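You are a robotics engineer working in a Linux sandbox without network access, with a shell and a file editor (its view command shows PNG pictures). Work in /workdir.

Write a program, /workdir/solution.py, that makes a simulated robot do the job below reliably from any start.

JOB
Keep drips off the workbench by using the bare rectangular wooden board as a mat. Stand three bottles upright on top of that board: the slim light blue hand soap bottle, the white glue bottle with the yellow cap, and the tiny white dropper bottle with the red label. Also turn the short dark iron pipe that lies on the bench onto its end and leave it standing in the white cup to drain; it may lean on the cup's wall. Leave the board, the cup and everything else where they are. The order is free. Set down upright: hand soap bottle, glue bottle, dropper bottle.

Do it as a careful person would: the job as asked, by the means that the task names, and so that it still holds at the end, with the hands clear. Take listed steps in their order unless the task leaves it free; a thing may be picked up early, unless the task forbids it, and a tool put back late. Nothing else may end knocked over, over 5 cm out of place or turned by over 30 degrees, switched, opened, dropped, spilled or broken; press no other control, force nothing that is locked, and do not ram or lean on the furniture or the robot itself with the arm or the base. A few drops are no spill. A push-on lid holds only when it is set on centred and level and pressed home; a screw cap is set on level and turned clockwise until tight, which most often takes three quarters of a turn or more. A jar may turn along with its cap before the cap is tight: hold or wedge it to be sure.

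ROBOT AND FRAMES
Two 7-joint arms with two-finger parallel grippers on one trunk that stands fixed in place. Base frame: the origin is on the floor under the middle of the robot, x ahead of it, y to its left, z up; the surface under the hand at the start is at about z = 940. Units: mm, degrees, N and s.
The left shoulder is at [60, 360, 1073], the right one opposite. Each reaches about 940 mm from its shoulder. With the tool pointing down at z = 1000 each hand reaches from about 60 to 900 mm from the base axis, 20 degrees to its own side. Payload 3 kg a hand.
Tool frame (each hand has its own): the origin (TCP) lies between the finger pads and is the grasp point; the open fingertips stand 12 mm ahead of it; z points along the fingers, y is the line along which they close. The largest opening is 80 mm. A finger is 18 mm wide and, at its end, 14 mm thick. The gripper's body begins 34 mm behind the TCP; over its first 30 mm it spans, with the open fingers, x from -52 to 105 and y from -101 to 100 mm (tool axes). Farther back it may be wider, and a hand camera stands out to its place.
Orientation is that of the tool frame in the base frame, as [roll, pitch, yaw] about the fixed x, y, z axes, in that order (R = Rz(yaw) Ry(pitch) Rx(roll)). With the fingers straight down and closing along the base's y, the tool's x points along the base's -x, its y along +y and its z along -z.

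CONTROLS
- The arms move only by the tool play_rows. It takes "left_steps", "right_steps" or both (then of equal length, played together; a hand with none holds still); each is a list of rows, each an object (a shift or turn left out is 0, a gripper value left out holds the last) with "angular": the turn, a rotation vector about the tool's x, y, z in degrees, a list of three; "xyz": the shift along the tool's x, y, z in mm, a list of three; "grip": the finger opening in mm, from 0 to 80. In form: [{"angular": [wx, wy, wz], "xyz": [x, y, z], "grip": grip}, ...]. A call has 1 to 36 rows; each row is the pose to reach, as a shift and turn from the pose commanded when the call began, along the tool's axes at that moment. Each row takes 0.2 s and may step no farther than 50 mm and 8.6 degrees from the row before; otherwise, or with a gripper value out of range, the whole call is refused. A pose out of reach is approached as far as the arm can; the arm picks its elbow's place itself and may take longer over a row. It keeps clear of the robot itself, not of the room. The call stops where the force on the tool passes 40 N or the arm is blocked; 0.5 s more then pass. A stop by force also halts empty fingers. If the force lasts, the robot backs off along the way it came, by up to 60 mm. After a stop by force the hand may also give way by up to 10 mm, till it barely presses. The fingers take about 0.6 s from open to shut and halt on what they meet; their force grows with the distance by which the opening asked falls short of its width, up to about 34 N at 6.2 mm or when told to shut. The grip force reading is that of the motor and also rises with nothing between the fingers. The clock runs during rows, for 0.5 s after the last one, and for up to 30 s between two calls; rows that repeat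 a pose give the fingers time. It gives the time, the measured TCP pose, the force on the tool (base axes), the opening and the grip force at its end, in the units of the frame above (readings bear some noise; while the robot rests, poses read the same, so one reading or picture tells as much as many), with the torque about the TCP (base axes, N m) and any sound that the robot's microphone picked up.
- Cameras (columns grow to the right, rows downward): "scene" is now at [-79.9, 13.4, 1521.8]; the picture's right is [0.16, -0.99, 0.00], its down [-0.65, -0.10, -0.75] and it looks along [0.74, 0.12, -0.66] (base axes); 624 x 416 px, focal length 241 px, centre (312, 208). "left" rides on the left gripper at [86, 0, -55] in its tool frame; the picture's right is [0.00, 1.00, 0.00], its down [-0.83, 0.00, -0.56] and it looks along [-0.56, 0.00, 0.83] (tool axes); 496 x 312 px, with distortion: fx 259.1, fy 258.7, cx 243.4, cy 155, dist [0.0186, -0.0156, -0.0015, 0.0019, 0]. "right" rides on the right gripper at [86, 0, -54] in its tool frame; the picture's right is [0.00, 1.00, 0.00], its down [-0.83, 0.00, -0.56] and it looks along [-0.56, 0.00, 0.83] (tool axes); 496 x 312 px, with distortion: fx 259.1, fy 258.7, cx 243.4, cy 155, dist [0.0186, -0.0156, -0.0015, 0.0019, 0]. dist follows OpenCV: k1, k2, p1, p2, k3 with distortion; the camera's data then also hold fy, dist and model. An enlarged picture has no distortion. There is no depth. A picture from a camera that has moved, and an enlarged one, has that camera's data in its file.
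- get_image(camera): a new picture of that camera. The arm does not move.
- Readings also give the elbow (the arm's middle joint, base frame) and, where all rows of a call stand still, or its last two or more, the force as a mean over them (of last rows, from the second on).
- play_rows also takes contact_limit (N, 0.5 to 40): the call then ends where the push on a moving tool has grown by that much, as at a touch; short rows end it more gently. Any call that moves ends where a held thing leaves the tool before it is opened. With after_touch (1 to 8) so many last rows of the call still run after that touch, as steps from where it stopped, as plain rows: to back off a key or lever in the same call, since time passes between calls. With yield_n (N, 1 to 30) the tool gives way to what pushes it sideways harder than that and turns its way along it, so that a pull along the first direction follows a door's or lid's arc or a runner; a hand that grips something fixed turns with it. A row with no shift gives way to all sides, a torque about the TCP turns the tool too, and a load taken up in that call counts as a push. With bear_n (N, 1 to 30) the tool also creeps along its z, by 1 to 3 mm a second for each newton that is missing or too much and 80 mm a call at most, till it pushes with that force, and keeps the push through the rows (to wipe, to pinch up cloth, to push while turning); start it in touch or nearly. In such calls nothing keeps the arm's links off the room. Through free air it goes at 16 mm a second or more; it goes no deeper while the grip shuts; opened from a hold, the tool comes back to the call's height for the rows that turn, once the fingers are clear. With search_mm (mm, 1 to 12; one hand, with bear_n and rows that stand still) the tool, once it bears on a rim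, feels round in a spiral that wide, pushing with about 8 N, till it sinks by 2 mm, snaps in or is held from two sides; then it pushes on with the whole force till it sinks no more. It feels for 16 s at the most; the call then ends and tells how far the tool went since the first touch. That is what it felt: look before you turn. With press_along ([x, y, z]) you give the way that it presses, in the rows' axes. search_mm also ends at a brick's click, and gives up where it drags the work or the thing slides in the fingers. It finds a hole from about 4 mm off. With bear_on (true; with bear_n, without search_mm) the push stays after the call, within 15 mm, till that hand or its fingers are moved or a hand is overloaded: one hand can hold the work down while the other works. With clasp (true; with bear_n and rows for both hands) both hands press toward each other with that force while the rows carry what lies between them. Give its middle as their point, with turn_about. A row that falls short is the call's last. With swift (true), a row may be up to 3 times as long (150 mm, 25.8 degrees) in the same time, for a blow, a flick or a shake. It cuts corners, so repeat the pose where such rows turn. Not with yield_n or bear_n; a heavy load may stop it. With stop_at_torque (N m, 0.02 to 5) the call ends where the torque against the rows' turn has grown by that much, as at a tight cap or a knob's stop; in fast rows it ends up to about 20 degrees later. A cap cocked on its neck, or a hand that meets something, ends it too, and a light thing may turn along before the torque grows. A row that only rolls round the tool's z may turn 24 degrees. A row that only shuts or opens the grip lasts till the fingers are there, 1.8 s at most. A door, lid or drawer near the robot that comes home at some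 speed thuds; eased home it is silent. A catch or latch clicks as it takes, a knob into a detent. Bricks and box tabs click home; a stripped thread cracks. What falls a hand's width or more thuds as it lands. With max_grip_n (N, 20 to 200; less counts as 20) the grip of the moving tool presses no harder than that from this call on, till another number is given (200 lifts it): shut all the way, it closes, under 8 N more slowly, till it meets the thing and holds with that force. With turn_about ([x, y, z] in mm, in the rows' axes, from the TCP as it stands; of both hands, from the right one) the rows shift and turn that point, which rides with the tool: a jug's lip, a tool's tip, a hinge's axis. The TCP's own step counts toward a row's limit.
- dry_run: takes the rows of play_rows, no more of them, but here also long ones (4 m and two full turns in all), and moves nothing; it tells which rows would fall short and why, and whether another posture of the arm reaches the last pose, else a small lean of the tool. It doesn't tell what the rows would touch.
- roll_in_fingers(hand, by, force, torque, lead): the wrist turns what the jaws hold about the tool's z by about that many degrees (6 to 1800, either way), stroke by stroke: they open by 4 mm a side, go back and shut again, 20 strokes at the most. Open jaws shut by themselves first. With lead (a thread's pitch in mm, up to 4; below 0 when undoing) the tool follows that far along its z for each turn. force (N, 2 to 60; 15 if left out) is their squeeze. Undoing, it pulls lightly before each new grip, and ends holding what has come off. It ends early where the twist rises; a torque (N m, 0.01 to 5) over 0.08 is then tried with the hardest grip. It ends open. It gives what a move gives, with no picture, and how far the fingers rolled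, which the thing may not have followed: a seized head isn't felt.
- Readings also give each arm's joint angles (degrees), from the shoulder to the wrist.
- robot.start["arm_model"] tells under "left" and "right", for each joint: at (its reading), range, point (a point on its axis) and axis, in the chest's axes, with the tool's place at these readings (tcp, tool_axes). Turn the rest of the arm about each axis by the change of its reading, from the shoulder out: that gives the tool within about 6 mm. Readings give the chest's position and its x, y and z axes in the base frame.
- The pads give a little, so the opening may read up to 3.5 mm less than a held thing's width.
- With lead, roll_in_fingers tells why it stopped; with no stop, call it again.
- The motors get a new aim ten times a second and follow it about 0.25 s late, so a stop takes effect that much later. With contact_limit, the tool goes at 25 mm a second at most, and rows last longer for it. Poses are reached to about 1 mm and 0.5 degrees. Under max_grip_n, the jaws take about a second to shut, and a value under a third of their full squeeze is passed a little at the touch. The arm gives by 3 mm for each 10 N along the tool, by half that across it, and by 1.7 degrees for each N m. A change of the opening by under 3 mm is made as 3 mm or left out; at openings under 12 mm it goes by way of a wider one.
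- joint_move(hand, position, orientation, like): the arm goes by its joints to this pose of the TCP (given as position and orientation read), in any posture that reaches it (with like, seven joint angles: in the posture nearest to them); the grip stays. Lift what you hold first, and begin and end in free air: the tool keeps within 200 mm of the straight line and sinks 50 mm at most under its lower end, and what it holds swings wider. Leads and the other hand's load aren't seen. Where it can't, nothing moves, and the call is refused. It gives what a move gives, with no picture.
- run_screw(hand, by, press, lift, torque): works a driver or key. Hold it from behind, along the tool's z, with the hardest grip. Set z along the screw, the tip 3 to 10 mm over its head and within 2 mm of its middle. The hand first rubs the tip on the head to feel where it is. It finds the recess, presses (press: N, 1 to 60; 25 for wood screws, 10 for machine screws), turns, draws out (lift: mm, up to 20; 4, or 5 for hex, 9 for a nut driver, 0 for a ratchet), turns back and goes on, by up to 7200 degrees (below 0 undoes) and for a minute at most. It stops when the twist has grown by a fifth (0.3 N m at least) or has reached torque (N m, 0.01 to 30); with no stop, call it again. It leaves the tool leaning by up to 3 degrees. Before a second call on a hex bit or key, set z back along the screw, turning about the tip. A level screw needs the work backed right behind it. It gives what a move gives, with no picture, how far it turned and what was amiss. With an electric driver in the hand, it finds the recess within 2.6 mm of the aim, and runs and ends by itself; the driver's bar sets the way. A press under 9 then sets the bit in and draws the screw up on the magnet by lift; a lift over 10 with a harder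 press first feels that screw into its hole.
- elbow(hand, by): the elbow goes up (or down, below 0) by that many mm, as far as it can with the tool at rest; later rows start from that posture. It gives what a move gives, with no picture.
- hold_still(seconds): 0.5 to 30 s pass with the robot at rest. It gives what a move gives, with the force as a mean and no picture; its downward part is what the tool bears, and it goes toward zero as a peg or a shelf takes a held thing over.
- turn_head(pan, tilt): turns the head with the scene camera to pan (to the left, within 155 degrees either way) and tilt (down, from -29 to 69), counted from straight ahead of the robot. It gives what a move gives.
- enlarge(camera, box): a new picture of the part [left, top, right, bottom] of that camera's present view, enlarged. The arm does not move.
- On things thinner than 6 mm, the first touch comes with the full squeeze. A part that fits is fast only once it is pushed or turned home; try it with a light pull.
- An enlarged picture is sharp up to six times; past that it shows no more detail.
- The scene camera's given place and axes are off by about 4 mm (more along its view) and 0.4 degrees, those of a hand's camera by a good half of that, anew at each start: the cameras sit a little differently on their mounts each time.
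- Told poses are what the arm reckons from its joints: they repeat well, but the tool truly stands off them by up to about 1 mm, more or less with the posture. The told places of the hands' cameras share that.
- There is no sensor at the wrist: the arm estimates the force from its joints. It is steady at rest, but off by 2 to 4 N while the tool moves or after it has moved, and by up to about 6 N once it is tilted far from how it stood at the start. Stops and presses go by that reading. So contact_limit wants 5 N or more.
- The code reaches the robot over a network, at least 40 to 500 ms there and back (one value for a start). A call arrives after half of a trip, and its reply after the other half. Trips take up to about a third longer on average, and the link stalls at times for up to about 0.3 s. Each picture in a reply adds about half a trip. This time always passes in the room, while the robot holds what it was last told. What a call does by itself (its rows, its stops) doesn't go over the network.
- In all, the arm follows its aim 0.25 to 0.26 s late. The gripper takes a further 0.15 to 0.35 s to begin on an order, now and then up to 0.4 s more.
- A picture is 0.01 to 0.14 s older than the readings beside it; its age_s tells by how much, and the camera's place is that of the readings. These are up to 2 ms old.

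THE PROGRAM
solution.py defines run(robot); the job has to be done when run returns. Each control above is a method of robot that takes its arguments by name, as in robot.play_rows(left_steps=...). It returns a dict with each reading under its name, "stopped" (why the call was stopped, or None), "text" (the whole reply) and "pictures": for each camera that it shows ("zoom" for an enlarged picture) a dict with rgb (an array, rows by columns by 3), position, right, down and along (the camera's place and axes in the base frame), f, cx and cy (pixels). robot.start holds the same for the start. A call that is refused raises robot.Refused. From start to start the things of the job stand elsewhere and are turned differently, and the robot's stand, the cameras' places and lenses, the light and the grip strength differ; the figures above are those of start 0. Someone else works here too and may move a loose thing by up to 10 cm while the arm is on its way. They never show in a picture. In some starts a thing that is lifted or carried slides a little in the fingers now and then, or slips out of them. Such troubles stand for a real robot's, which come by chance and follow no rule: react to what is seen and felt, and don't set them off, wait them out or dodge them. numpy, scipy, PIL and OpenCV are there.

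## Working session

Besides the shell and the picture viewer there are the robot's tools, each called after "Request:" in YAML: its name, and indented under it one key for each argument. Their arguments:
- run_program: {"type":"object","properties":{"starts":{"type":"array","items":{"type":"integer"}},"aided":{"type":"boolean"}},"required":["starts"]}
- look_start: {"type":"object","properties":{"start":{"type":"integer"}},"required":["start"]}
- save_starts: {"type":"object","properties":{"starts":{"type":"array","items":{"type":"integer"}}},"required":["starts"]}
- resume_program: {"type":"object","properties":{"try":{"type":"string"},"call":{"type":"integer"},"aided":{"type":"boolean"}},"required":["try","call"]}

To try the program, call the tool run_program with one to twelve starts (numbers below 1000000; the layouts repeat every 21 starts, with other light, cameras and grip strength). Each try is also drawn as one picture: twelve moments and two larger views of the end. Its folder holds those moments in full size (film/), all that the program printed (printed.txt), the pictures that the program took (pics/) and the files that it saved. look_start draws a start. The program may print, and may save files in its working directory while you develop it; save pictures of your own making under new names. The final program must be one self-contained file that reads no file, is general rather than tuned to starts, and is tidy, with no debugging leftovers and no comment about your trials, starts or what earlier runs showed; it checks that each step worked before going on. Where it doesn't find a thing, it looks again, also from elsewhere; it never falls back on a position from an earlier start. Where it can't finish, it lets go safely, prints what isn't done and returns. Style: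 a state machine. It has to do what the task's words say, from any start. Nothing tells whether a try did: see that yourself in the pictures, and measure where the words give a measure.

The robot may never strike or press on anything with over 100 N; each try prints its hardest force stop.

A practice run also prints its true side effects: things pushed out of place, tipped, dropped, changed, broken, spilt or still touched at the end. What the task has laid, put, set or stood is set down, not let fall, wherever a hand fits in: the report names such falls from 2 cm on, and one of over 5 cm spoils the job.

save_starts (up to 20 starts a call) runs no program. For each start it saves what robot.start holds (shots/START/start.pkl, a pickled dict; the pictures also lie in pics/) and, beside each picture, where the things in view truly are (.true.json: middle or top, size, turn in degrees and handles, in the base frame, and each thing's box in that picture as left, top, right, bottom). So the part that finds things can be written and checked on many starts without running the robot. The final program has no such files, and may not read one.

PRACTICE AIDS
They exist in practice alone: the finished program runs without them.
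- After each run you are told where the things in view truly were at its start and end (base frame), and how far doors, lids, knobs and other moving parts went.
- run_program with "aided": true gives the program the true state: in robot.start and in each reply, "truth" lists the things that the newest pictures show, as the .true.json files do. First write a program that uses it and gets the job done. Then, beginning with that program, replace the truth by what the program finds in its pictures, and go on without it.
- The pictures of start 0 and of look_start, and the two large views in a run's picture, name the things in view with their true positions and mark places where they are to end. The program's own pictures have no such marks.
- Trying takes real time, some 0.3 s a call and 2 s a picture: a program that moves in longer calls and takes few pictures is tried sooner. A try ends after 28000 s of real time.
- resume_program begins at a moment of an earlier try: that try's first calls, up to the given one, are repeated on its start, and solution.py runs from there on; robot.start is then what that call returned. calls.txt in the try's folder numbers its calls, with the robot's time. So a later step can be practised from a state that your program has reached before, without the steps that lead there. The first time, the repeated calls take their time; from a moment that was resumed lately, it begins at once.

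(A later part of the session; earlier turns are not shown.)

```bash
cd /workdir; cat src/e_rig.py src/f_job.py
```

```text
# -------------------------------------------------------------------- the rig

class Setback(Exception):
    """A step did not work."""


class Rig:
    """The robot's arms and cameras, in terms of poses and views."""

    def __init__(self, robot):
        self.robot = robot
        self.arms = {hand: ArmModel(hand, robot.start) for hand in HANDS}
        self.poses = {hand: np.zeros(5) for hand in HANDS}
        self.mounts = {hand: np.zeros(6) for hand in HANDS}
        self.note(robot.start)

    def note(self, reading):
        self.reading = reading
        for hand in HANDS:
            position, axes = self.frame(hand)
            before = self.poses[hand][3]
            yaw = before + (azimuth(axes[:, 1]) - 90 - before + 180) % 360 - 180
            self.poses[hand] = np.r_[position, yaw, np.degrees(np.arctan2(-axes[2, 0], -axes[2, 2]))]

    def frame(self, hand):
        turn = Rotation.from_euler("xyz", self.reading[f"{hand}_orientation"], degrees=True)
        return np.array(self.reading[f"{hand}_position"], float), turn.as_matrix()

    def width(self, hand):
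        return self.reading[f"{hand}_grip_width"]

    def rows(self, hand, poses):
        position, axes = self.frame(hand)
        turns = Rotation.from_matrix(axes.T @ tool_axes(poses)).as_rotvec(degrees=True)
        return [{"xyz": shift.tolist(), "angular": turn.tolist()}
                for shift, turn in zip((poses[:, :3] - position) @ axes, turns)]

    def reaches(self, hand, path):
        """Whether the arm can go through these poses from where it is."""
        return "fall short" not in self.robot.dry_run(**{f"{hand}_steps": self.rows(hand, np.array(path))})["text"]

    def play(self, lines, **options):
        """Plays the poses of each hand, one a row; gives the reason if that is stopped."""
        count = len(next(iter(lines.values())))
        turned = np.cumsum(np.max([np.linalg.norm(np.diff(line[:, 3:], axis=0, prepend=line[:1, 3:]), axis=1)
                                   for line in lines.values()], 0))
        call = np.floor(np.arange(count) / 35 + turned / 120)
        for number in np.unique(call):
            part = np.flatnonzero(call == number)
            part = np.append(part, part[-1])
            self.note(self.robot.play_rows(**{f"{hand}_steps": self.rows(hand, line[part]) for hand, line in lines.items()}, **options))
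            if self.reading["stopped"]:
                return self.reading["stopped"]
            for hand, line in lines.items():
                miss = self.poses[hand] - line[part[-1]]
                if np.linalg.norm(miss[:3]) > 5 or np.linalg.norm(miss[3:]) > 2:
                    raise Setback(f"the {hand} hand fell short")
        return None

    def follow(self, hand, path, step=40.0, **options):
        stopped = self.play({hand: sampled([self.poses[hand]] + list(path), step, 6)[1:]}, **options)
        if stopped:
            raise Setback(stopped)

    def move_both(self, goals):
        count = max(len(sampled([self.poses[hand], goals[hand]], 40, 6)) for hand in HANDS)
        stopped = self.play({hand: np.linspace(self.poses[hand], goals[hand], count)[1:] for hand in HANDS})
        if stopped:
            raise Setback(stopped)

    def touch(self, hand, goal):
        """Creeps toward the goal; tells whether something was met before it."""
        return bool(self.play({hand: sampled([self.poses[hand], goal], 2.5, 1)[1:]}, contact_limit=5))

    def grip(self, hand, opening):
        self.note(self.robot.play_rows(**{f"{hand}_steps": [{"grip": float(min(opening, 80))}, {}]}))

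    def look(self, camera):
        """A new view, with the robot's own body masked."""
        view = View(camera, self.robot.get_image(camera=camera)["pictures"][camera])
        view.mount(self.mounts[camera])
        for hand in HANDS:
            for side in (1, -1):
                points = to_base(self.poses[hand], finger_points(self.width(hand), side))
                view.hide(points[:18])
                view.hide(points[12:])
            if hand != camera:
                view.hide(to_base(self.poses[hand], HAND_POINTS))
        return view


# ---------------------------------------------------------- the state machine

WORK = (PIPE,) + BOTTLES
MAX_SURVEYS = 24
MAX_FRUITLESS = 4
LIFT = 20.0


def is_placed(world, shape):
    thing, cup = world.things.get(shape), world.things.get(CUP)
    if thing is None or not thing.axis[2] > 0.7:
        return False
    if shape is PIPE:
        return cup is not None and np.linalg.norm(thing.foot - cup.foot) < CUP.radii[0]
    return thing.foot[2] > Board.TOP - 10 and world.board.inset(thing.foot) > shape.radius


class Job:
    """Each state is a method that does one step, checks it and returns the next state."""

    def __init__(self, robot):
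        self.rig = Rig(robot)
        self.near = rough_front(View("scene", robot.start["pictures"]["scene"]))
        self.casts = {}
        self.world = None
        self.surveys = self.fruitless = 0
        self.failed_grasps = []
        self.grasp = self.down = self.goal = self.way_in = self.way_over = self.way_out = None
        self.holding = False

    def run(self):
        state = self.calibrate
        while state is not None:
            try:
                state = state()
            except (Setback, self.rig.robot.Refused) as setback:
                print(f"{state.__name__}: {setback}")
                state = self.finish if state == self.withdraw else self.recover

    @property
    def hand(self):
        return self.grasp.hand

    @property
    def shape(self):
        return self.grasp.held.shape

    def rest_pose(self, hand):
        return np.array([max(self.near + 60, 350), SIDE[hand] * 430, TRAVEL_Z, 0, 5.0])

    def scan(self, stations):
        """Views from both hands at each station: x, a shift in y, yaw and tilt."""
        views = {hand: [] for hand in HANDS}
        for x, shift, yaw, tilt in stations:
            self.rig.move_both({hand: np.array([x, SIDE[hand] * 240 - 40 + shift, TRAVEL_Z, yaw, tilt]) for hand in HANDS})
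            for hand in HANDS:
                views[hand].append(self.rig.look(hand))
        return views

    def travel(self, way, goal, step):
        for leg in (way[:1], way[1:], [goal]):
            self.rig.follow(self.hand, leg, step)

    def check_hold(self):
        if not 8 < self.rig.width(self.hand) < 2 * self.shape.radius + 6:
            raise Setback(f"the {self.shape.name} is not in the fingers")

    def calibrate(self):
        x = min(self.near + 180, 590)
        views = self.scan([(x - 60, -60, 0, 5), (x - 60, 60, -50, 0), (x + 40, 60, 0, 20), (x - 40, 0, 0, -15),
                           (x, -60, 50, 0), (x + 40, -60, 0, 5)])
        for hand in HANDS:
            self.rig.mounts[hand] = mounting_error(views[hand], self.near + 70)
        return self.survey

    def survey(self):
        """Maps the bench and finds the things; this also checks what has been set down."""
        self.surveys += 1
        self.fruitless += 1
        self.grasp = None
        aside = (0, 45, -45, 20)[(self.fruitless - 1) % 4]
        rows = np.linspace(self.near + 60, min(self.near + 300, 660), 4)
        views = self.scan([(x, aside + shift * (-1) ** row, 0, 5) for row, x in enumerate(rows) for shift in (-100, 0, 100)])
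        self.rig.move_both({hand: self.rest_pose(hand) for hand in HANDS})
        for hand in HANDS:
            measure_surfaces(views[hand])
            self.casts[hand] = colour_cast(views[hand])
            for view in views[hand]:
                sort_colours(view, self.casts[hand])
        self.world = read_bench(views["left"] + views["right"], self.near)
        return self.choose

    def choose(self):
        if self.world is not None:
            left = [shape for shape in WORK if not is_placed(self.world, shape)]
            if not left or self.surveys >= MAX_SURVEYS:
                return self.finish
            found = [shape for shape in left if shape in self.world.things and (shape is not PIPE or CUP in self.world.things)]
            if found == left or self.fruitless > 1:
                for moves in next_moves(self.world, self.rig.arms, found):
                    if self.adopt(moves):
                        self.fruitless = 0
                        return self.approach
        return self.survey if self.fruitless < MAX_FRUITLESS else self.finish

    def adopt(self, moves):
        """Takes up the best of the moves for which there is a clear way that the arm can follow."""
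        planner, shunned = Planner(self.world, self.rig.arms), list(self.failed_grasps)
        for _ in range(5):
            move = min(moves, key=lambda m: m.cost + sum(6 for pose in shunned if np.abs(pose - m.grasp.pose).max() < 16))
            grasp, down = move.grasp, move.down
            shunned.append(grasp.pose)
            ready, lifted, above = backed(grasp.pose, APPROACH), shifted(grasp.pose, LIFT * UP), shifted(down.pose, down.rise * UP)
            way_in = planner.route(grasp.hand, self.rig.poses[grasp.hand], ready, grasp.opening)
            way_over = way_in and planner.route(grasp.hand, lifted, above, 2 * grasp.held.shape.radius, grasp.held)
            if way_over and self.rig.reaches(grasp.hand, thinned(way_in) + [ready, grasp.pose] + thinned(way_over)
                                             + [down.pose, backed(down.pose, APPROACH)]):
                self.grasp, self.down, self.goal, self.way_in, self.way_over = grasp, down, move.goal, way_in, way_over
                return True
        return False

    def approach(self):
        self.way_out = []
        self.rig.grip(self.hand, self.grasp.opening)
        self.travel(self.way_in, backed(self.grasp.pose, APPROACH), 40)
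        return self.align

    def align(self):
        """Makes sure that the thing is still there, and aims at it."""
        expected = self.world.things[self.shape]
        seen = self.look_for(expected)
        self.grasp.pose[:3] += seen.middle - expected.middle
        self.rig.follow(self.hand, [backed(self.grasp.pose, APPROACH)], 20)
        return self.take

    def look_for(self, expected):
        view = self.rig.look(self.hand)
        sort_colours(view, self.casts[self.hand])
        score, seen = refined(expected, [view], 9)
        if score < 0.3 or np.linalg.norm(seen.middle - expected.middle) > 9:
            raise Setback(f"the {expected.shape.name} is not where it was")
        return seen

    def take(self):
        self.way_out = [self.rig.poses[self.hand]]
        self.failed_grasps.append(self.grasp.pose)
        self.rig.follow(self.hand, [self.grasp.pose], 5, contact_limit=9)
        self.holding = True
        self.rig.grip(self.hand, 0)
        self.check_hold()
        self.failed_grasps.pop()
        return self.carry

    def carry(self):
        self.way_out = []
        self.rig.follow(self.hand, [shifted(self.rig.poses[self.hand], LIFT * UP)], 10)
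        self.check_hold()
        self.travel(self.way_over, shifted(self.down.pose, self.down.rise * UP), 25)
        self.check_hold()
        return self.inspect

    def inspect(self):
        return self.lower

    def lower(self):
        """Lowers the thing until it rests: two touches at one height tell that it does."""
        height = np.inf
        for _ in range(6):
            if not self.rig.touch(self.hand, shifted(self.down.pose, -8 * UP)):
                raise Setback(f"nothing bears the {self.shape.name}")
            self.check_hold()
            height, before = self.rig.poses[self.hand][2], height
            if abs(height - before) < 2:
                break
        if height > self.down.pose[2] + 35:
            raise Setback(f"something is in the way of the {self.shape.name}")
        return self.release

    def release(self):
        self.way_out = [backed(self.rig.poses[self.hand], APPROACH)]
        self.world.things[self.shape] = self.grasp.held.in_base(self.down.pose)
        self.rig.grip(self.hand, self.down.opening)
        self.holding = False
        if self.rig.width(self.hand) < self.down.opening - 5:
            raise Setback("the fingers did not open")
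        return self.withdraw

    def withdraw(self):
        if self.way_out:
            self.rig.follow(self.hand, self.way_out, 15)
        rest = self.rest_pose(self.hand)
        pose = self.rig.poses[self.hand]
        way = Planner(self.world, self.rig.arms).route(self.hand, pose, rest, self.rig.width(self.hand))
        self.travel(way or [shifted(pose, 60 * UP), rest], rest, 40)
        self.rig.grip(self.hand, 80)
        return self.survey

    def recover(self):
        """Puts back what the hand still holds, then makes way for a new survey."""
        if self.grasp is None:
            return self.survey if self.fruitless < MAX_FRUITLESS else self.finish
        if not self.holding or self.rig.width(self.hand) < 8:
            self.holding = False
            if self.way_out:
                self.rig.grip(self.hand, self.grasp.opening)
            return self.withdraw
        if self.goal == "back":
            self.rig.touch(self.hand, shifted(self.rig.poses[self.hand], -300 * UP))
            return self.release
        self.goal, self.down = "back", SetDown(self.grasp.pose, 40, self.grasp.opening, 0)
        lifted, above = shifted(self.rig.poses[self.hand], LIFT * UP), shifted(self.down.pose, self.down.rise * UP)
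        self.way_over = Planner(self.world, self.rig.arms).route(self.hand, lifted, above, 2 * self.shape.radius, self.grasp.held)
        return self.carry if self.way_over else self.recover

    def finish(self):
        left = [shape.name for shape in WORK if self.world is None or not is_placed(self.world, shape)]
        print("Not done: " + ", ".join(left) + "." if left else "Done.")
        return None


def thinned(way):
    return way[:-1:len(way) // 12 + 1] + way[-1:]


def run(robot):
    Job(robot).run()
```

```bash
cd /workdir; cat dev/spy.py dev/build.sh dev/sv.py dev/findtest.py dev/maps.py dev/plantest.py
```

```text
# ======================= DEV ONLY
import pickle, time, traceback
_NAMES={'hand cleaner bottle':SOAP,'wood glue bottle':GLUE,'water test dropper bottle':DROPPER,'iron pipe nipple':PIPE,'mixing cup':CUP}
_T={}; _LOG=open('log.txt','w'); _REC=[]; _J=[None]; _STATE=['']
np.set_printoptions(precision=1,suppress=True,linewidth=220)
def _log(*a): print(*a,file=_LOG,flush=True)
def _thing(t):
    sh=_NAMES[t['name']]; c=np.array(t['centre'],float); lo,hi=t['foot_top_z']
    if hi-lo<2*sh.radius+12 and sh is not CUP:
        a=heading(np.float64(t['yaw'])); return Thing(sh,np.r_[c[:2],lo+sh.radius]-a*sh.length/2,a)
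    return Thing(sh,np.r_[c[:2],lo])
def _see(r):
    for t in r.get('truth') or []:
        o=_T.get(t['name']); _T[t['name']]=t
        if o and 'centre' in t and np.linalg.norm(np.subtract(o['centre'],t['centre']))>3:
            j=_J[0]; held=j and j.holding and _NAMES.get(t['name']) is j.shape
            if not held: _log('   MOVED',t['name'],o['centre'],'->',t['centre'],'yaw',o.get('yaw'),t.get('yaw'),'tilt',t.get('tilt'),'in',_STATE[0],j and j.rig.poses)
class _Spy:
    def __init__(s,robot): s.r=robot; s.start=robot.start; s.Refused=robot.Refused; s.n=0; _see(robot.start)
    def __getattr__(s,k):
        def call(**kw):
            r=getattr(s.r,k)(**kw); s.n+=1; _see(r); j=_J[0]
            if k=='dry_run' and 'fall short' in r['text']: _log('   dry',r['text'][:300])
            if k=='play_rows':
                extra=[l for l in r['text'].split('\n') if not l.startswith(('left_','right_','chest','head','t:','truth'))]
                if j.grasp:
                    h=j.hand; q=np.array(r[h+'_joint angles']); j.rig.note(r); p=j.rig.poses[h]; qm,_=j.rig.arms[h].solve(p[None])
                    d=np.linalg.norm(j.rig.arms[h].links(qm)[0]-j.rig.arms[h].links(q[None])[0],axis=2)[0]
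                    _log(' ',s.n,r['t'],h[0],len(kw.get(h+'_steps',[])),p,'w',r[h+'_grip_width'],'F',r[h+'_force'],'dlink',d[[4,6,9]].round(),'gap',Planner(j.world,j.rig.arms).link_gap(h,q[None],tuple(WORK)).round(),r['stopped'] or '',[e[:150] for e in extra if 'sound' in e.lower() or 'heard' in e.lower()] or '')
                    if WATCH and _STATE[0]!='withdraw':
                        r2=s.r.get_image(camera='scene'); s.n+=1; _see(r2); r2=s.r.get_image(camera=h); s.n+=1; _see(r2)
                        _REC.append((_STATE[0]+'*',h,r2['pictures'][h],dict(r,truth=None),dict(_T),j.shape.name))
                        if j.holding:
                            t=[t for t in _T.values() if _NAMES.get(t['name']) is j.shape][0]
                            _log('     in hand: off',(np.array(t['centre'])-j.grasp.held.in_base(p).middle)@tool_axes(p),'tilt',t['tilt'],'fresh' if any(x['name']==t['name'] for x in r2['truth']) else '')
            if k=='get_image': _REC.append((_STATE[0],kw['camera'],r['pictures'][kw['camera']],dict(j.rig.reading,truth=None,pictures=None),dict(_T),j.surveys))
            return r
        return call
def _wrap(name):
    f=getattr(Job,name)
    def g(self):
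        _STATE[0]=name; t=time.time(); _log(name,self.rig.robot.n)
        try: out=f(self)
        except Setback as e: _log('   SETBACK',e); raise
        if name=='survey' and self.world:
            W=self.world; b=_T.get('sample board')
            _log('   front',W.front,'board',W.board.centre,W.board.yaw,b and (b['centre'],b['yaw']))
            for n,sh in _NAMES.items():
                t0=_T.get(n); th=W.things.get(sh)
                _log('   ',sh.name,None if th is None else (th.middle,th.axis.round(2)),'| true',t0 and (t0['centre'],t0['yaw'],t0['tilt']))
        if name=='choose' and self.grasp: _log('   ',self.shape.name,self.goal,self.hand,'grasp',self.grasp.pose,round(self.grasp.cost),'down',self.down.pose,round(self.down.cost),f'{time.time()-t:.0f}s')
        return out
    g.__name__=name; setattr(Job,name,g)
for _n in 'calibrate survey choose approach align take carry inspect lower release withdraw recover finish'.split(): _wrap(_n)
if TRUTH:
    def find_things(views,relief,board): return {_NAMES[n]:_thing(t) for n,t in _T.items() if n in _NAMES}
    def _look_for(self,expected):
        self.rig.look(self.hand)
        seen=[_thing(t) for t in _T.values() if _NAMES.get(t['name']) is expected.shape][0]
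        if np.linalg.norm(seen.middle-expected.middle)>9: raise Setback('moved')
        return seen
    Job.look_for=_look_for
def run(robot):
    j=Job(_Spy(robot)); _J[0]=j
    try: j.run()
    except Exception: traceback.print_exc(); _log(traceback.format_exc())
    pickle.dump(dict(rec=_REC,start=robot.start,near=j.near,mounts=j.rig.mounts,casts=j.casts),open('rec.pkl','wb'))
#!/bin/bash
# usage: build.sh [final | spy TRUTH WATCH]
cd /workdir; cat src/[a-z]_*.py > solution.py
if [ "$1" = spy ]; then printf '\nTRUTH=%s; WATCH=%s\n' $2 $3 >> solution.py; cat dev/spy.py >> solution.py; fi
python3 -c "import ast;ast.parse(open('solution.py').read())"; wc -l solution.py
import sys; sys.path.insert(0,'dev')
from offline import *
import glob,cv2
from mont import mont
def loadS(extra=()):
    return load(*[f for f in sorted(glob.glob('src/[a-z]_*.py'))],*extra)
def path(s): return sorted(glob.glob(f'runs/00[789]_start{s}'))[-1]
class Fake:
    def __init__(s,start): s.start=start
    def get_image(s,camera): return {'pictures':{camera:s.pic}}
def survey(S,s,redo=False):
    o=pickle.load(open(path(s)+'/survey.pkl','rb'))
    f=Fake(o['start']); rig=S.Rig(f); V=[]
    for cam,pic,reading in o['views']:
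        rig.note(reading); f.pic=pic; V.append(rig.look(cam))
    c=f'cache/z{s}.pkl'
    if os.path.exists(c) and not redo:
        E,Z=pickle.load(open(c,'rb')); V=V[:24]
        for v,z in zip(V,Z): v.surface=z.astype('f4')/32; v.mount(E[v.camera])
    else:
        E={h:S.mounting_error([v for v in V if v.camera==h],o['xe']+70) for h in S.HANDS}; V=V[:24]
        for v in V: v.mount(E[v.camera])
        for h in S.HANDS: S.measure_surfaces([v for v in V if v.camera==h])
        pickle.dump((E,np.array([np.rint(v.surface*32) for v in V]).astype('u2')),open(c,'wb'))
    o['E']=E
    return o,V,rig
def show(M,T=None,s=2):
    H=M.heights; x0,y0=M.origin; c=4.
    im=cv2.applyColorMap(np.clip((H-920)*255/300,0,255).astype('u1'),cv2.COLORMAP_TURBO)
    im=cv2.resize(im,None,fx=s,fy=s,interpolation=0)
    for t in (T or {}).values():
        if 'size' in t:
            b=cv2.boxPoints(((t['centre'][0],t['centre'][1]),tuple(t['size'][:2]),t['yaw']))
            q=np.c_[((b[:,1]-y0)/c+.5)*s,((b[:,0]-x0)/c+.5)*s]
            cv2.polylines(im,[np.round(q).astype('i4')],True,(255,255,255),1)
    return np.ascontiguousarray(im[::-1,::-1])
if __name__=='__main__':
    S=loadS()
    for s in map(int,sys.argv[1:]):
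        t=time.time(); o,V,rig=survey(S,s,True); print(s,o['E']['left'].round(2),o['E']['right'].round(2),round(time.time()-t),flush=True)
import sys; sys.path.insert(0,'dev')
from sv import *
S=loadS(); np.set_printoptions(precision=1,suppress=True)
for s in map(int,sys.argv[1:]):
    o,V,rig=survey(S,s); b,th=things_of(S,o['truth'])
    for h in S.HANDS:
        vs=[v for v in V if v.camera==h]; c=S.colour_cast(vs)
        for v in vs: S.sort_colours(v,c)
    V=sorted(V,key=lambda v:v.camera)
    M=S.HeightMap(np.array([o['xe'],-700.]),np.zeros((170,340),'f4')); M.fuse(V)
    out=f'{s:2d}'; t=time.time()
    for sh,tr in th.items():
        F=sorted([f for ly in ((False,True) if sh is not S.CUP else (False,)) for f in S.sightings(sh,ly,V,M,b)],key=lambda f:-f[0])
        good=[f for f in F if np.linalg.norm(f[1].middle-tr.middle)<12]; bad=[f for f in F if np.linalg.norm(f[1].middle-tr.middle)>=12]
        e=good[0][1].middle-tr.middle if good else [0,0]
        out+=f' |{sh.name[:4]} '+(f'{good[0][0]:.2f} {e[0]:4.1f},{e[1]:4.1f}' if good else 'MISS')
        if good and sh is S.PIPE: out+=f' a{(S.azimuth(good[0][1].axis)-S.azimuth(tr.axis)+90)%180-90:4.1f}'
        out+=f' ({bad[0][0]:.2f}{"U" if bad[0][1].upright else "L"})' if bad else ' (--)'
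    print(out,f'{time.time()-t:.0f}s',flush=True)
import sys; sys.path.insert(0,'dev')
from sv import *
S=loadS(); ims=[]
OFF={0:(0,0),4:(50,0),5:(100,0),6:(50,0),9:(100,-100),11:(100,0),12:(-300,0),16:(50,0),17:(100,-100),19:(-100,0),20:(100,-100)}
for s in map(int,sys.argv[1:]):
    o,V,rig=survey(S,s); b,th=things_of(S,o['truth'])
    M=S.HeightMap(np.array([o['xe'],-700.]),np.zeros((170,340),'f4')); M.fuse(V); fr=M.front_edge(V); t=time.time()
    B=S.find_board(M); C=S.clutter_map(M,V,fr,B,list(th.values()))
    print(s,'front err',fr-508-OFF.get(s,(50,0))[0],'board',(B.centre-b.centre),(B.yaw-b.yaw+90)%180-90,round(time.time()-t,1))
    pickle.dump((C.origin,C.heights,fr),open(f'cache/c{s}.pkl','wb'))
    ims.append(show(C,o['truth']))
mont(ims[:6],2,'dev/m1.png',1.1,labels=sys.argv[1:])
import sys; sys.path.insert(0,'dev')
from sv import *
S=loadS()
def world(s):
    o=pickle.load(open(path(s)+'/survey.pkl','rb')); org,H,fr=pickle.load(open(f'cache/c{s}.pkl','rb'))
    b,th=things_of(S,o['truth'])
    return S.World(S.HeightMap(org,H),fr,b,th),{h:S.ArmModel(h,o['start']) for h in S.HANDS},o['xe']
if __name__=='__main__':
  for s in map(int,sys.argv[1:]):
    W,arms,xe=world(s)
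    t=time.time(); out=f'{s}:'
    todo=[S.PIPE,S.DROPPER,S.GLUE,S.SOAP]; n=0
    while todo and n<8:
        n+=1
        M=next(S.next_moves(W,arms,todo),None)
        if M is None: out+=' STUCK '+str([x.name for x in todo]); break
        m=M[0]; g,d=m.grasp,m.down; sh=g.held.shape
        out+=f' {sh.name[:4]}>{m.goal} {g.hand[0]} {g.cost:.0f}+{d.cost:.0f} y{g.pose[3]:.0f} t{g.pose[4]:.0f}>{d.pose[4]:.0f}'
        P=S.Planner(W,arms); park=np.array([max(xe+60,350),430*S.SIDE[g.hand],1310,0,5.])
        r1=P.route(g.hand,park,S.backed(g.pose,70),g.opening); r2=P.route(g.hand,S.shifted(g.pose,[0,0,20]),S.shifted(d.pose,[0,0,d.rise]),25,g.held)
        W.things[sh]=g.held.in_base(d.pose)
        r3=P.route(g.hand,S.backed(d.pose,70),park,d.opening)
        if not(r1 and r2 and r3): out+=f' NOROUTE{bool(r1),bool(r2),bool(r3)}'
        else: out+=f' h{max(g.held.in_base(p).points()[:,2].min() for p in r2)-940:.0f}'
        out+='|'
        if m.goal in('board','cup'): todo.remove(sh)
    print(out,f'{time.time()-t:.0f}s',flush=True)
```

```bash
cd /workdir; ls runs/010_start0 runs/010_start0/film | head -40; grep -v "fire starter block" runs/010_start0/log.txt | cut -c1-220 | head -150
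```

```text
runs/010_start0:
calls.txt
film
film.png
log.txt
pics
printed.txt
rec.pkl
solution.py

runs/010_start0/film:
00_0s.png
01_109s.png
02_257s.png
03_371s.png
04_435s.png
05_516s.png
06_558s.png
07_627s.png
08_641s.png
09_656s.png
10_824s.png
11_912s.png
calibrate 0
survey 18
   front 508.0 board [648. -32.] 3.0 ([650.0, -29.0, 959.0], -178.0)
    hand soap bottle (array([ 812.,  152., 1035.]), array([0., 0., 1.])) | true ([812.0, 152.0, 1035.0], 1.0, 0)
    glue bottle (array([ 549., -276., 1025.]), array([0., 0., 1.])) | true ([549.0, -276.0, 1025.0], 130.0, 0)
    dropper bottle (array([597., 151., 985.]), array([0., 0., 1.])) | true ([597.0, 151.0, 985.0], 48.0, 0)
    iron pipe (array([674. , 279. , 952.6]), array([-0.5, -0.9,  0. ])) | true ([674.0, 279.0, 953.0], -121.0, 0)
    cup (array([ 657. , -300. ,  987.5]), array([0., 0., 1.])) | true ([657.0, -300.0, 988.0], 4.0, 0)
choose 55
    iron pipe end left grasp [692.  309.  957.5  59.  -40. ] 9 down [ 576.7  244.7 1025.   -75.    50. ] 7 36s
approach 56
  57 100.2 l 2 [ 440.4  429.8 1311.     0.1    4.9] w 49.0 F [0.6, -0.5, 1.1] dlink [16. 39. 73.] gap [25.]  
  60 102.8 l 2 [ 440.4  429.8 1311.     0.1    4.9] w 49.0 F [0.7, -0.6, 1.3] dlink [16. 39. 73.] gap [25.]  
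  63 108.7 l 19 [ 664.4  361.9 1192.1   47.8  -31.9] w 49.0 F [0.5, 1.4, -2.2] dlink [ 5. 11. 19.] gap [25.]  
  66 111.9 l 5 [ 715.8  347.4 1190.5   59.5  -40.1] w 49.0 F [1.7, 0.4, -0.4] dlink [4. 5. 7.] gap [25.]  
  69 115.3 l 6 [ 714.8  347.9 1010.9   58.7  -40. ] w 49.0 F [1.5, -0.2, -2.5] dlink [ 7. 15. 29.] gap [25.]  
align 71
  73 118.5 l 2 [ 715.2  347.8 1012.    59.3  -40. ] w 49.0 F [2.1, 0.2, -2.0] dlink [ 6. 15. 29.] gap [25.]  
take 75
  76 123.9 l 16 [691.8 309.1 957.4  58.8 -40.1] w 49.0 F [2.7, 1.5, -0.1] dlink [ 6. 15. 30.] gap [25.]  
  79 126.9 l 2 [691.7 309.2 957.4  58.8 -40. ] w 25.6 F [2.3, 1.8, 0.2] dlink [ 6. 15. 30.] gap [25.]  
     in hand: off [ 0.7  0.3 -0. ] tilt 1 fresh
carry 81
  82 130.4 l 3 [692.  309.3 980.6  58.9 -40.1] w 0.0 F [2.0, 1.5, -2.6] dlink [ 6. 14. 28.] gap [25.] stopped in row 3 (left hand): the held thing left the tool; the commanded pose is now the measured one 
     in hand: off [-10.3   1.1  21.1] tilt 0 fresh
   SETBACK stopped in row 3 (left hand): the held thing left the tool; the commanded pose is now the measured one
recover 84
withdraw 84
  85 135.2 l 8 [ 691.5  310.1 1241.    59.   -40.1] w 0.0 F [1.3, 0.5, -3.0] dlink [3. 5. 8.] gap [25.]  
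  86 139.9 l 19 [ 486.2  407.5 1300.    10.6   -3.2] w 0.0 F [1.8, 0.1, -0.4] dlink [ 8. 19. 36.] gap [25.]  
  87 141.9 l 5 [ 440.5  430.6 1310.3   -0.1    4.9] w 0.0 F [0.8, -0.1, -1.3] dlink [16. 40. 76.] gap [25.]  
  88 143.4 l 2 [ 439.7  429.7 1310.4   -0.     4.9] w 0.0 F [0.1, 0.2, -0.7] dlink [18. 41. 76.] gap [25.]  
  89 145.6 l 2 [ 439.6  429.8 1310.4   -0.     4.9] w 79.4 F [0.1, 0.2, -0.7] dlink [18. 41. 76.] gap [25.]  
survey 89
   front 508.0 board [648. -32.] 3.0 ([650.0, -29.0, 959.0], -178.0)
    hand soap bottle (array([ 812.,  152., 1035.]), array([0., 0., 1.])) | true ([812.0, 152.0, 1035.0], 1.0, 0)
    glue bottle (array([ 549., -276., 1025.]), array([0., 0., 1.])) | true ([549.0, -276.0, 1025.0], 130.0, 0)
    dropper bottle (array([597., 151., 985.]), array([0., 0., 1.])) | true ([597.0, 151.0, 985.0], 48.0, 0)
    iron pipe (array([670. , 275. , 952.6]), array([-0.5, -0.8,  0. ])) | true ([670.0, 275.0, 953.0], -122.0, 0)
    cup (array([ 657. , -300. ,  987.5]), array([0., 0., 1.])) | true ([657.0, -300.0, 988.0], 4.0, 0)
choose 126
    iron pipe end left grasp [688.5 304.7 957.5  58.  -40. ] 9 down [ 576.7  244.7 1025.   -75.    50. ] 7 38s
approach 127
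  128 219.6 l 2 [ 441.2  430.2 1310.1   -0.3    5.1] w 49.3 F [0.0, 1.0, -1.3] dlink [17. 39. 71.] gap [25.]  
  131 222.3 l 2 [ 441.2  430.2 1310.1   -0.3    5.1] w 49.3 F [0.2, 1.0, -1.3] dlink [17. 39. 71.] gap [25.]  
  134 228.3 l 19 [ 662.8  359.9 1189.1   47.4  -32. ] w 49.3 F [0.9, 1.2, -1.7] dlink [ 6. 11. 19.] gap [25.]  
  137 231.4 l 5 [ 712.6  343.3 1191.7   58.1  -39.9] w 49.3 F [0.9, 0.7, -2.0] dlink [4. 5. 7.] gap [25.]  
  140 234.8 l 6 [ 712.4  342.6 1011.2   58.   -39.9] w 49.3 F [1.4, -0.6, -1.6] dlink [ 6. 13. 24.] gap [25.]  
align 142
  144 237.9 l 2 [ 712.4  342.6 1011.4   58.1  -39.9] w 49.3 F [1.4, -0.7, -1.6] dlink [ 6. 13. 24.] gap [25.]  
take 146
  147 243.3 l 16 [689.  304.6 957.6  58.1 -39.9] w 49.3 F [1.7, 1.9, -1.4] dlink [ 6. 14. 28.] gap [25.]  
  150 246.3 l 2 [688.9 304.8 957.5  58.  -39.9] w 25.6 F [1.7, 2.2, -1.5] dlink [ 5. 14. 28.] gap [25.]  
     in hand: off [-0.1  0.8 -0.7] tilt 0 fresh
carry 152
  153 249.2 l 3 [689.  304.9 978.1  58.1 -40.3] w 25.6 F [1.9, 0.2, -5.5] dlink [ 5. 13. 26.] gap [25.]  
     in hand: off [0.  0.3 0.6] tilt 0 fresh
  156 251.7 l 2 [688.7 304.6 977.1  58.1 -39.8] w 25.6 F [2.2, 0.6, -4.4] dlink [ 4. 13. 26.] gap [25.]  
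     in hand: off [-0.   0.2  0.1] tilt 0 fresh
  159 256.2 l 18 [ 651.4  307.5 1005.7   25.1  -18. ] w 0.0 F [1.4, 0.0, -1.3] dlink [ 7. 16. 29.] gap [25.] stopped in row 11 (left hand): the held thing left the tool; the commanded pose is now the measured one 
     in hand: off [-28.6 -27.   27.6] tilt 122 fresh
   SETBACK stopped in row 11 (left hand): the held thing left the tool; the commanded pose is now the measured one
recover 161
withdraw 161
  162 260.8 l 8 [ 651.7  307.5 1286.2   25.2  -17.9] w 0.0 F [2.1, 0.5, -2.0] dlink [ 7. 10. 14.] gap [25.]  
  163 265.9 l 21 [ 440.2  430.4 1309.    -0.1    5. ] w 0.0 F [0.5, -0.3, -1.2] dlink [20. 44. 82.] gap [25.]  
  164 267.3 l 2 [ 440.1  429.5 1309.9   -0.1    5. ] w 0.0 F [1.0, 0.4, -0.4] dlink [19. 44. 81.] gap [25.]  
  165 269.4 l 2 [ 440.1  429.5 1309.9   -0.1    5. ] w 80.0 F [1.1, 0.5, -0.4] dlink [19. 44. 81.] gap [25.]  
survey 165
   front 508.0 board [648. -32.] 3.0 ([650.0, -29.0, 959.0], -178.0)
    hand soap bottle (array([ 812.,  152., 1035.]), array([0., 0., 1.])) | true ([812.0, 152.0, 1035.0], 1.0, 0)
    glue bottle (array([ 549., -276., 1025.]), array([0., 0., 1.])) | true ([549.0, -276.0, 1025.0], 130.0, 0)
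    dropper bottle (array([597., 151., 985.]), array([0., 0., 1.])) | true ([597.0, 151.0, 985.0], 48.0, 0)
    iron pipe (array([653. , 276. , 947.6]), array([-0.8, -0.5,  0. ])) | true ([653.0, 276.0, 953.0], -148.0, 133)
    cup (array([ 657. , -300. ,  987.5]), array([0., 0., 1.])) | true ([657.0, -300.0, 988.0], 4.0, 0)
choose 202
    dropper bottle board left grasp [ 597.  151. 1007.    0.    0.] 2 down [ 586.5   -4.2 1045.     0.    -0. ] 1 35s
approach 203
  204 343.9 l 2 [ 440.9  430.3 1310.4   -0.1    5.2] w 48.0 F [0.7, 0.0, -0.1] dlink [18. 40. 74.] gap [25.]  
  207 346.5 l 2 [ 440.9  430.3 1310.3   -0.1    5.2] w 48.0 F [0.6, -0.1, 0.0] dlink [18. 40. 74.] gap [25.]  
  210 352.9 l 21 [ 597.4  151.4 1296.4    0.2    0. ] w 48.0 F [-0.2, 1.1, -0.6] dlink [1. 1. 3.] gap [25.]  
  213 356.5 l 7 [ 596.1  151.7 1077.4   -0.4   -0.3] w 48.0 F [-0.1, -1.0, -0.2] dlink [0. 1. 2.] gap [25.]  
align 215
  217 359.9 l 2 [ 597.3  150.8 1076.4    0.2    0.2] w 48.0 F [0.4, -0.6, -0.2] dlink [1. 1. 3.] gap [25.]  
take 219
  220 365.1 l 15 [ 596.5  150.7 1007.9    0.2    0.2] w 48.0 F [0.0, 0.3, 0.6] dlink [1. 3. 5.] gap [25.]  
  223 368.0 l 2 [ 596.4  150.8 1007.7    0.2   -0.3] w 22.4 F [-0.3, -0.4, -0.7] dlink [1. 2. 5.] gap [25.]  
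     in hand: off [-0.7  1.2 -0.3] tilt 1 fresh
carry 225
  226 370.9 l 3 [ 596.3  150.8 1027.7    0.2   -0.2] w 22.4 F [1.4, 0.5, -2.7] dlink [2. 3. 4.] gap [25.]  
     in hand: off [-0.8  1.2 -0.3] tilt 1 fresh
  229 373.5 l 2 [ 597.   150.8 1026.    -0.3    0.2] w 22.4 F [0.5, 0.6, -2.2] dlink [1. 3. 4.] gap [25.]  
     in hand: off [-0.9  1.2 -1. ] tilt 1 fresh
  232 378.4 l 14 [ 587.    -3.6 1087.9    0.1   -0. ] w 13.1 F [0.4, 1.5, -1.3] dlink [1. 1. 1.] gap [25.]  
     in hand: off [-1.   3.6 20.9] tilt 6 fresh
  235 381.1 l 2 [ 586.9   -3.6 1085.5    0.1   -0. ] w 13.1 F [1.6, 0.5, -1.2] dlink [0. 1. 1.] gap [25.]  
     in hand: off [-1.1  3.6 20.5] tilt 6 fresh
inspect 237
lower 237
  238 385.3 l 21 [ 587.2   -4.3 1066.4    0.1   -0. ] w 13.1 F [-0.2, -1.2, 1.6] dlink [1. 1. 1.] gap [25.] stopped in row 10 (left hand): the force on the tool changed by as much as was asked; the commanded pose now lie
     in hand: off [ 0.2  4.3 20.4] tilt 5 fresh
  241 388.2 l 13 [ 587.1   -4.3 1066.4    0.1   -0. ] w 13.1 F [0.2, -1.0, 1.3] dlink [1. 1. 1.] gap [25.] stopped in row 3 (left hand): the force on the tool changed by as much as was asked; the commanded pose now lies 
     in hand: off [ 0.1  4.3 20.4] tilt 5 fresh
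release 243
  244 391.5 l 2 [ 587.1   -4.3 1066.4    0.1   -0. ] w 48.0 F [0.1, -1.2, 1.3] dlink [1. 1. 1.] gap [25.]  
     in hand: off [-1.9  8.3 21.4] tilt 0 fresh
withdraw 246
  247 394.9 l 6 [ 586.5   -5.1 1136.3    0.1   -0.1] w 48.0 F [0.2, 0.7, -1.3] dlink [1. 1. 1.] gap [25.]  
  248 397.7 l 5 [ 586.2   -4.8 1296.3    0.1   -0. ] w 48.0 F [0.0, 1.4, -1.2] dlink [0. 0. 1.] gap [25.]  
  249 404.1 l 27 [ 440.7  431.1 1310.9   -0.4    4.8] w 48.0 F [0.9, -0.8, -1.4] dlink [16. 39. 74.] gap [25.]  
  250 405.4 l 2 [ 441.   429.9 1309.6    0.2    5.2] w 48.0 F [1.1, 0.3, 0.6] dlink [17. 39. 74.] gap [25.]  
  251 407.1 l 2 [ 440.8  429.8 1309.7    0.2    5.3] w 80.0 F [1.3, 0.7, 0.7] dlink [16. 39. 73.] gap [25.]  
survey 251
   front 508.0 board [648. -32.] 1.5 ([650.0, -29.0, 959.0], -178.0)
    hand soap bottle (array([ 812.,  152., 1035.]), array([0., 0., 1.])) | true ([812.0, 152.0, 1035.0], 1.0, 0)
    glue bottle (array([ 549., -276., 1025.]), array([0., 0., 1.])) | true ([549.0, -276.0, 1025.0], 130.0, 0)
    dropper bottle (array([ 589.,    4., 1023.]), array([0., 0., 1.])) | true ([589.0, 4.0, 1023.0], 38.0, 0)
    iron pipe (array([653. , 276. , 947.6]), array([-0.8, -0.5,  0. ])) | true ([653.0, 276.0, 953.0], -148.0, 133)
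    cup (array([ 657. , -300. ,  987.5]), array([0., 0., 1.])) | true ([657.0, -300.0, 988.0], 4.0, 0)
choose 288
    glue bottle board right grasp [ 549. -276. 1087.   -0.    0.] 2 down [ 708.8  -61.4 1125.    -0.    -0. ] 2 32s
approach 289
  290 478.0 r 2 [ 439.9 -429.9 1311.3   -0.     5. ] w 49.9 F [1.8, 0.6, 0.1] dlink [18. 44. 82.] gap [25.]  
  293 480.7 r 2 [ 439.9 -430.  1311.3   -0.     5. ] w 49.9 F [1.8, 0.6, 0.2] dlink [18. 44. 82.] gap [25.]  
  296 485.8 r 15 [ 548.5 -275.3 1297.2   -0.1   -0. ] w 49.9 F [1.1, -0.4, 0.1] dlink [11. 27. 50.] gap [25.]  
  299 489.1 r 5 [ 548.4 -276.4 1156.9   -0.1    0.1] w 49.9 F [0.4, -0.3, 0.2] dlink [16. 36. 67.] gap [25.]  
align 301
  303 492.3 r 2 [ 549.4 -276.2 1157.3    0.4    0.1] w 49.9 F [0.2, -0.4, 0.2] dlink [16. 36. 66.] gap [25.]  
take 305
  306 497.6 r 16 [ 548.5 -275.4 1086.5   -0.1   -0.1] w 49.9 F [1.7, -0.4, 0.5] dlink [12. 29. 55.] gap [25.]  
  309 500.9 r 2 [ 548.6 -275.4 1086.7   -0.1   -0. ] w 23.0 F [1.7, -0.3, 0.5] dlink [12. 29. 55.] gap [25.]  
     in hand: off [-0.4 -0.6 -0.3] tilt 0 fresh
carry 311
  312 503.6 r 3 [ 548.5 -275.4 1106.6   -0.1   -0.5] w 23.0 F [1.1, -0.4, -2.0] dlink [14. 31. 58.] gap [25.]  
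     in hand: off [-0.  -0.6 -0.4] tilt 1 fresh
  315 506.3 r 3 [ 548.8 -276.5 1147.    -0.1   -0. ] w 22.7 F [0.6, -0.1, -1.3] dlink [16. 36. 67.] gap [25.]  
     in hand: off [-0.2 -0.5  1. ] tilt 1 fresh
  318 513.3 r 22 [ 708.6  -60.6 1168.3    0.     0.4] w 22.7 F [1.2, 0.5, -1.9] dlink [18. 32. 55.] gap [25.]  
     in hand: off [ 0.  -0.4  0.3] tilt 1 fresh
  321 515.9 r 2 [ 708.9  -62.  1164.8    0.    -0. ] w 22.7 F [1.4, 0.3, -1.5] dlink [16. 31. 54.] gap [25.]  
     in hand: off [-0.1 -1.   0.8] tilt 1 fresh
inspect 323
lower 323
  324 522.0 r 21 [ 708.7  -61.2 1125.9    0.    -0. ] w 22.7 F [0.7, 0.4, -0.9] dlink [20. 39. 69.] gap [25.] stopped in row 19 (right hand): the force on the tool changed by as much as was asked; the commanded pose now 
     in hand: off [-0.3 -0.8  0.9] tilt 0 fresh
  327 525.0 r 5 [ 708.7  -61.3 1125.9   -0.    -0.1] w 22.7 F [0.9, 0.3, -0.5] dlink [19. 39. 69.] gap [25.] stopped in row 3 (right hand): the force on the tool changed by as much as was asked; the commanded pose now li
     in hand: off [-0.4 -0.7  0.9] tilt 0 fresh
release 329
  330 527.9 r 2 [ 708.6  -61.2 1125.9    0.    -0. ] w 49.6 F [0.5, 0.2, -0.9] dlink [18. 37. 68.] gap [25.]  
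     in hand: off [-0.4 -1.8  0.9] tilt 0 fresh
```

```bash
cd /workdir; grep -v "fire starter block" runs/010_start0/log.txt | cut -c1-260 | awk '/choose/{n++} n>=5' | grep -v "true (" | head -75; cat runs/010_start0/printed.txt | head -40
```

```text
choose 374
    hand soap bottle board left grasp [ 812.  152. 1107.    0.   40.] 5 down [ 706.3    2.1 1145.   -75.    40. ] 4 25s
approach 375
  376 609.9 l 2 [ 440.8  430.9 1310.3    0.     5.2] w 49.9 F [-0.3, 0.5, 0.0] dlink [15. 35. 65.] gap [25.]  
  379 612.5 l 2 [ 440.8  430.9 1310.3    0.     5.2] w 49.9 F [-0.2, 0.4, 0.0] dlink [15. 35. 65.] gap [25.]  
  382 619.7 l 25 [ 766.5  151.9 1301.5    0.1   39.7] w 49.9 F [0.1, -1.2, 2.4] dlink [2. 4. 7.] gap [25.]  
  385 622.9 l 5 [ 768.   151.2 1160.4   -0.4   40.2] w 49.9 F [0.6, -0.2, 1.6] dlink [4. 6. 9.] gap [25.]  
align 387
  389 626.2 l 2 [ 766.7  153.2 1160.6    0.1   40.2] w 49.9 F [1.5, 0.5, 1.6] dlink [ 4.  6. 10.] gap [25.]  
take 391
  392 631.6 l 16 [ 812.2  151.6 1107.6    0.1   39.7] w 49.9 F [-0.2, -0.3, 2.5] dlink [ 5.  7. 11.] gap [25.]  
  395 634.5 l 2 [ 812.1  151.6 1107.6    0.1   39.7] w 20.5 F [-0.4, -0.2, 2.2] dlink [ 4.  6. 11.] gap [25.]  
     in hand: off [0.2 1.4 0.6] tilt 1 fresh
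carry 397
  398 637.4 l 3 [ 812.   151.8 1128.1    0.1   39.7] w 16.6 F [-0.8, 0.2, 1.6] dlink [ 4.  6. 10.] gap [25.]  
     in hand: off [13.2  1.2 16.5] tilt 0 fresh
  401 640.1 l 2 [ 811.5  151.6 1128.1    0.2   40.3] w 16.6 F [-0.5, 0.1, 4.9] dlink [ 4.  7. 11.] gap [25.]  
     in hand: off [13.6  1.4 16.2] tilt 0 fresh
   MOVED drain auger box [801.0, -36.0, 982.0] -> [796.0, -51.0, 982.0] yaw -90.0 -84.0 tilt 0 in carry {'left': array([ 811.5,  151.6, 1128.1,    0.2,   40.3]), 'right': array([ 439.6, -429.2, 1309.5,    0. ,    5.1])}
   MOVED fuse pack [801.0, -194.0, 982.0] -> [803.0, -204.0, 982.0] yaw -90.0 -84.0 tilt 0 in carry {'left': array([ 811.5,  151.6, 1128.1,    0.2,   40.3]), 'right': array([ 439.6, -429.2, 1309.5,    0. ,    5.1])}
  404 645.9 l 18 [ 697.8   42.7 1185.4  -63.9   40.1] w 15.7 F [1.9, 1.2, 0.1] dlink [10. 20. 35.] gap [25.]  
     in hand: off [ 8.2  4.  22.4] tilt 8 fresh
  407 648.9 l 4 [ 706.4    2.3 1187.2  -74.9   40.2] w 15.7 F [1.7, 1.7, -1.7] dlink [12. 25. 47.] gap [25.]  
     in hand: off [ 9.2  4.7 22.6] tilt 8 fresh
  410 651.4 l 2 [ 706.5    1.4 1184.8  -74.8   39.7] w 15.7 F [2.4, 2.5, -0.5] dlink [12. 25. 47.] gap [25.]  
     in hand: off [ 9.   4.9 22.2] tilt 8 fresh
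inspect 412
lower 412
  413 655.3 l 21 [ 706.5    1.3 1168.7  -74.8   39.6] w 15.4 F [1.3, 0.7, 2.6] dlink [14. 27. 49.] gap [25.] stopped in row 9 (left hand): the force on the tool changed by as much as was asked; the commanded pose now lies on the row's line, as far along as the
     in hand: off [ 9.   3.9 22. ] tilt 8 fresh
  416 658.0 l 14 [ 706.2    1.3 1168.7  -74.9   39.6] w 15.4 F [1.5, 0.1, 2.5] dlink [13. 27. 48.] gap [25.] stopped in row 3 (left hand): the force on the tool changed by as much as was asked; the commanded pose now lies on the row's line, as far along as the
     in hand: off [ 9.   4.2 22. ] tilt 7 fresh
release 418
  419 661.0 l 2 [ 706.1    1.3 1168.8  -75.2   39.9] w 49.6 F [3.1, 1.6, 1.1] dlink [14. 27. 49.] gap [25.]  
     in hand: off [ 0.6  8.3 30.6] tilt 0 fresh
withdraw 421
  422 664.5 l 6 [ 695.    45.1 1222.7  -74.8   39.7] w 49.6 F [1.9, 0.5, 0.2] dlink [10. 21. 39.] gap [25.]  
  423 666.5 l 3 [ 694.8   44.7 1302.6  -74.8   39.6] w 49.6 F [0.8, 0.8, -0.3] dlink [ 8. 19. 35.] gap [25.]  
  424 671.2 l 19 [ 503.5  334.3 1302.3  -19.    13.8] w 49.6 F [0.5, -0.4, 1.1] dlink [14. 33. 61.] gap [25.]  
  425 673.6 l 7 [ 439.9  429.5 1310.4    0.3    5. ] w 49.6 F [1.2, 0.0, -0.8] dlink [11. 26. 50.] gap [25.]  
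  426 674.9 l 2 [ 440.1  430.3 1309.4   -0.3    4.9] w 49.6 F [1.5, 0.0, 0.1] dlink [12. 27. 49.] gap [25.]  
  427 676.6 l 2 [ 440.1  430.3 1309.4   -0.3    4.9] w 79.4 F [1.6, 0.0, 0.2] dlink [12. 27. 49.] gap [25.]  
survey 427
   front 508.0 board [644. -32.] 0.0 ([650.0, -29.0, 959.0], -178.0)
choose 464
survey 464
   front 508.0 board [648. -32.] 0.0 ([650.0, -29.0, 959.0], -178.0)
choose 501
survey 501
   front 508.0 board [648. -32.] 0.0 ([650.0, -29.0, 959.0], -178.0)
choose 538
survey 538
   front 508.0 board [644. -32.] 0.0 ([650.0, -29.0, 959.0], -178.0)
choose 575
finish 575
carry: stopped in row 3 (left hand): the held thing left the tool; the commanded pose is now the measured one
carry: stopped in row 11 (left hand): the held thing left the tool; the commanded pose is now the measured one
Not done: iron pipe.
```

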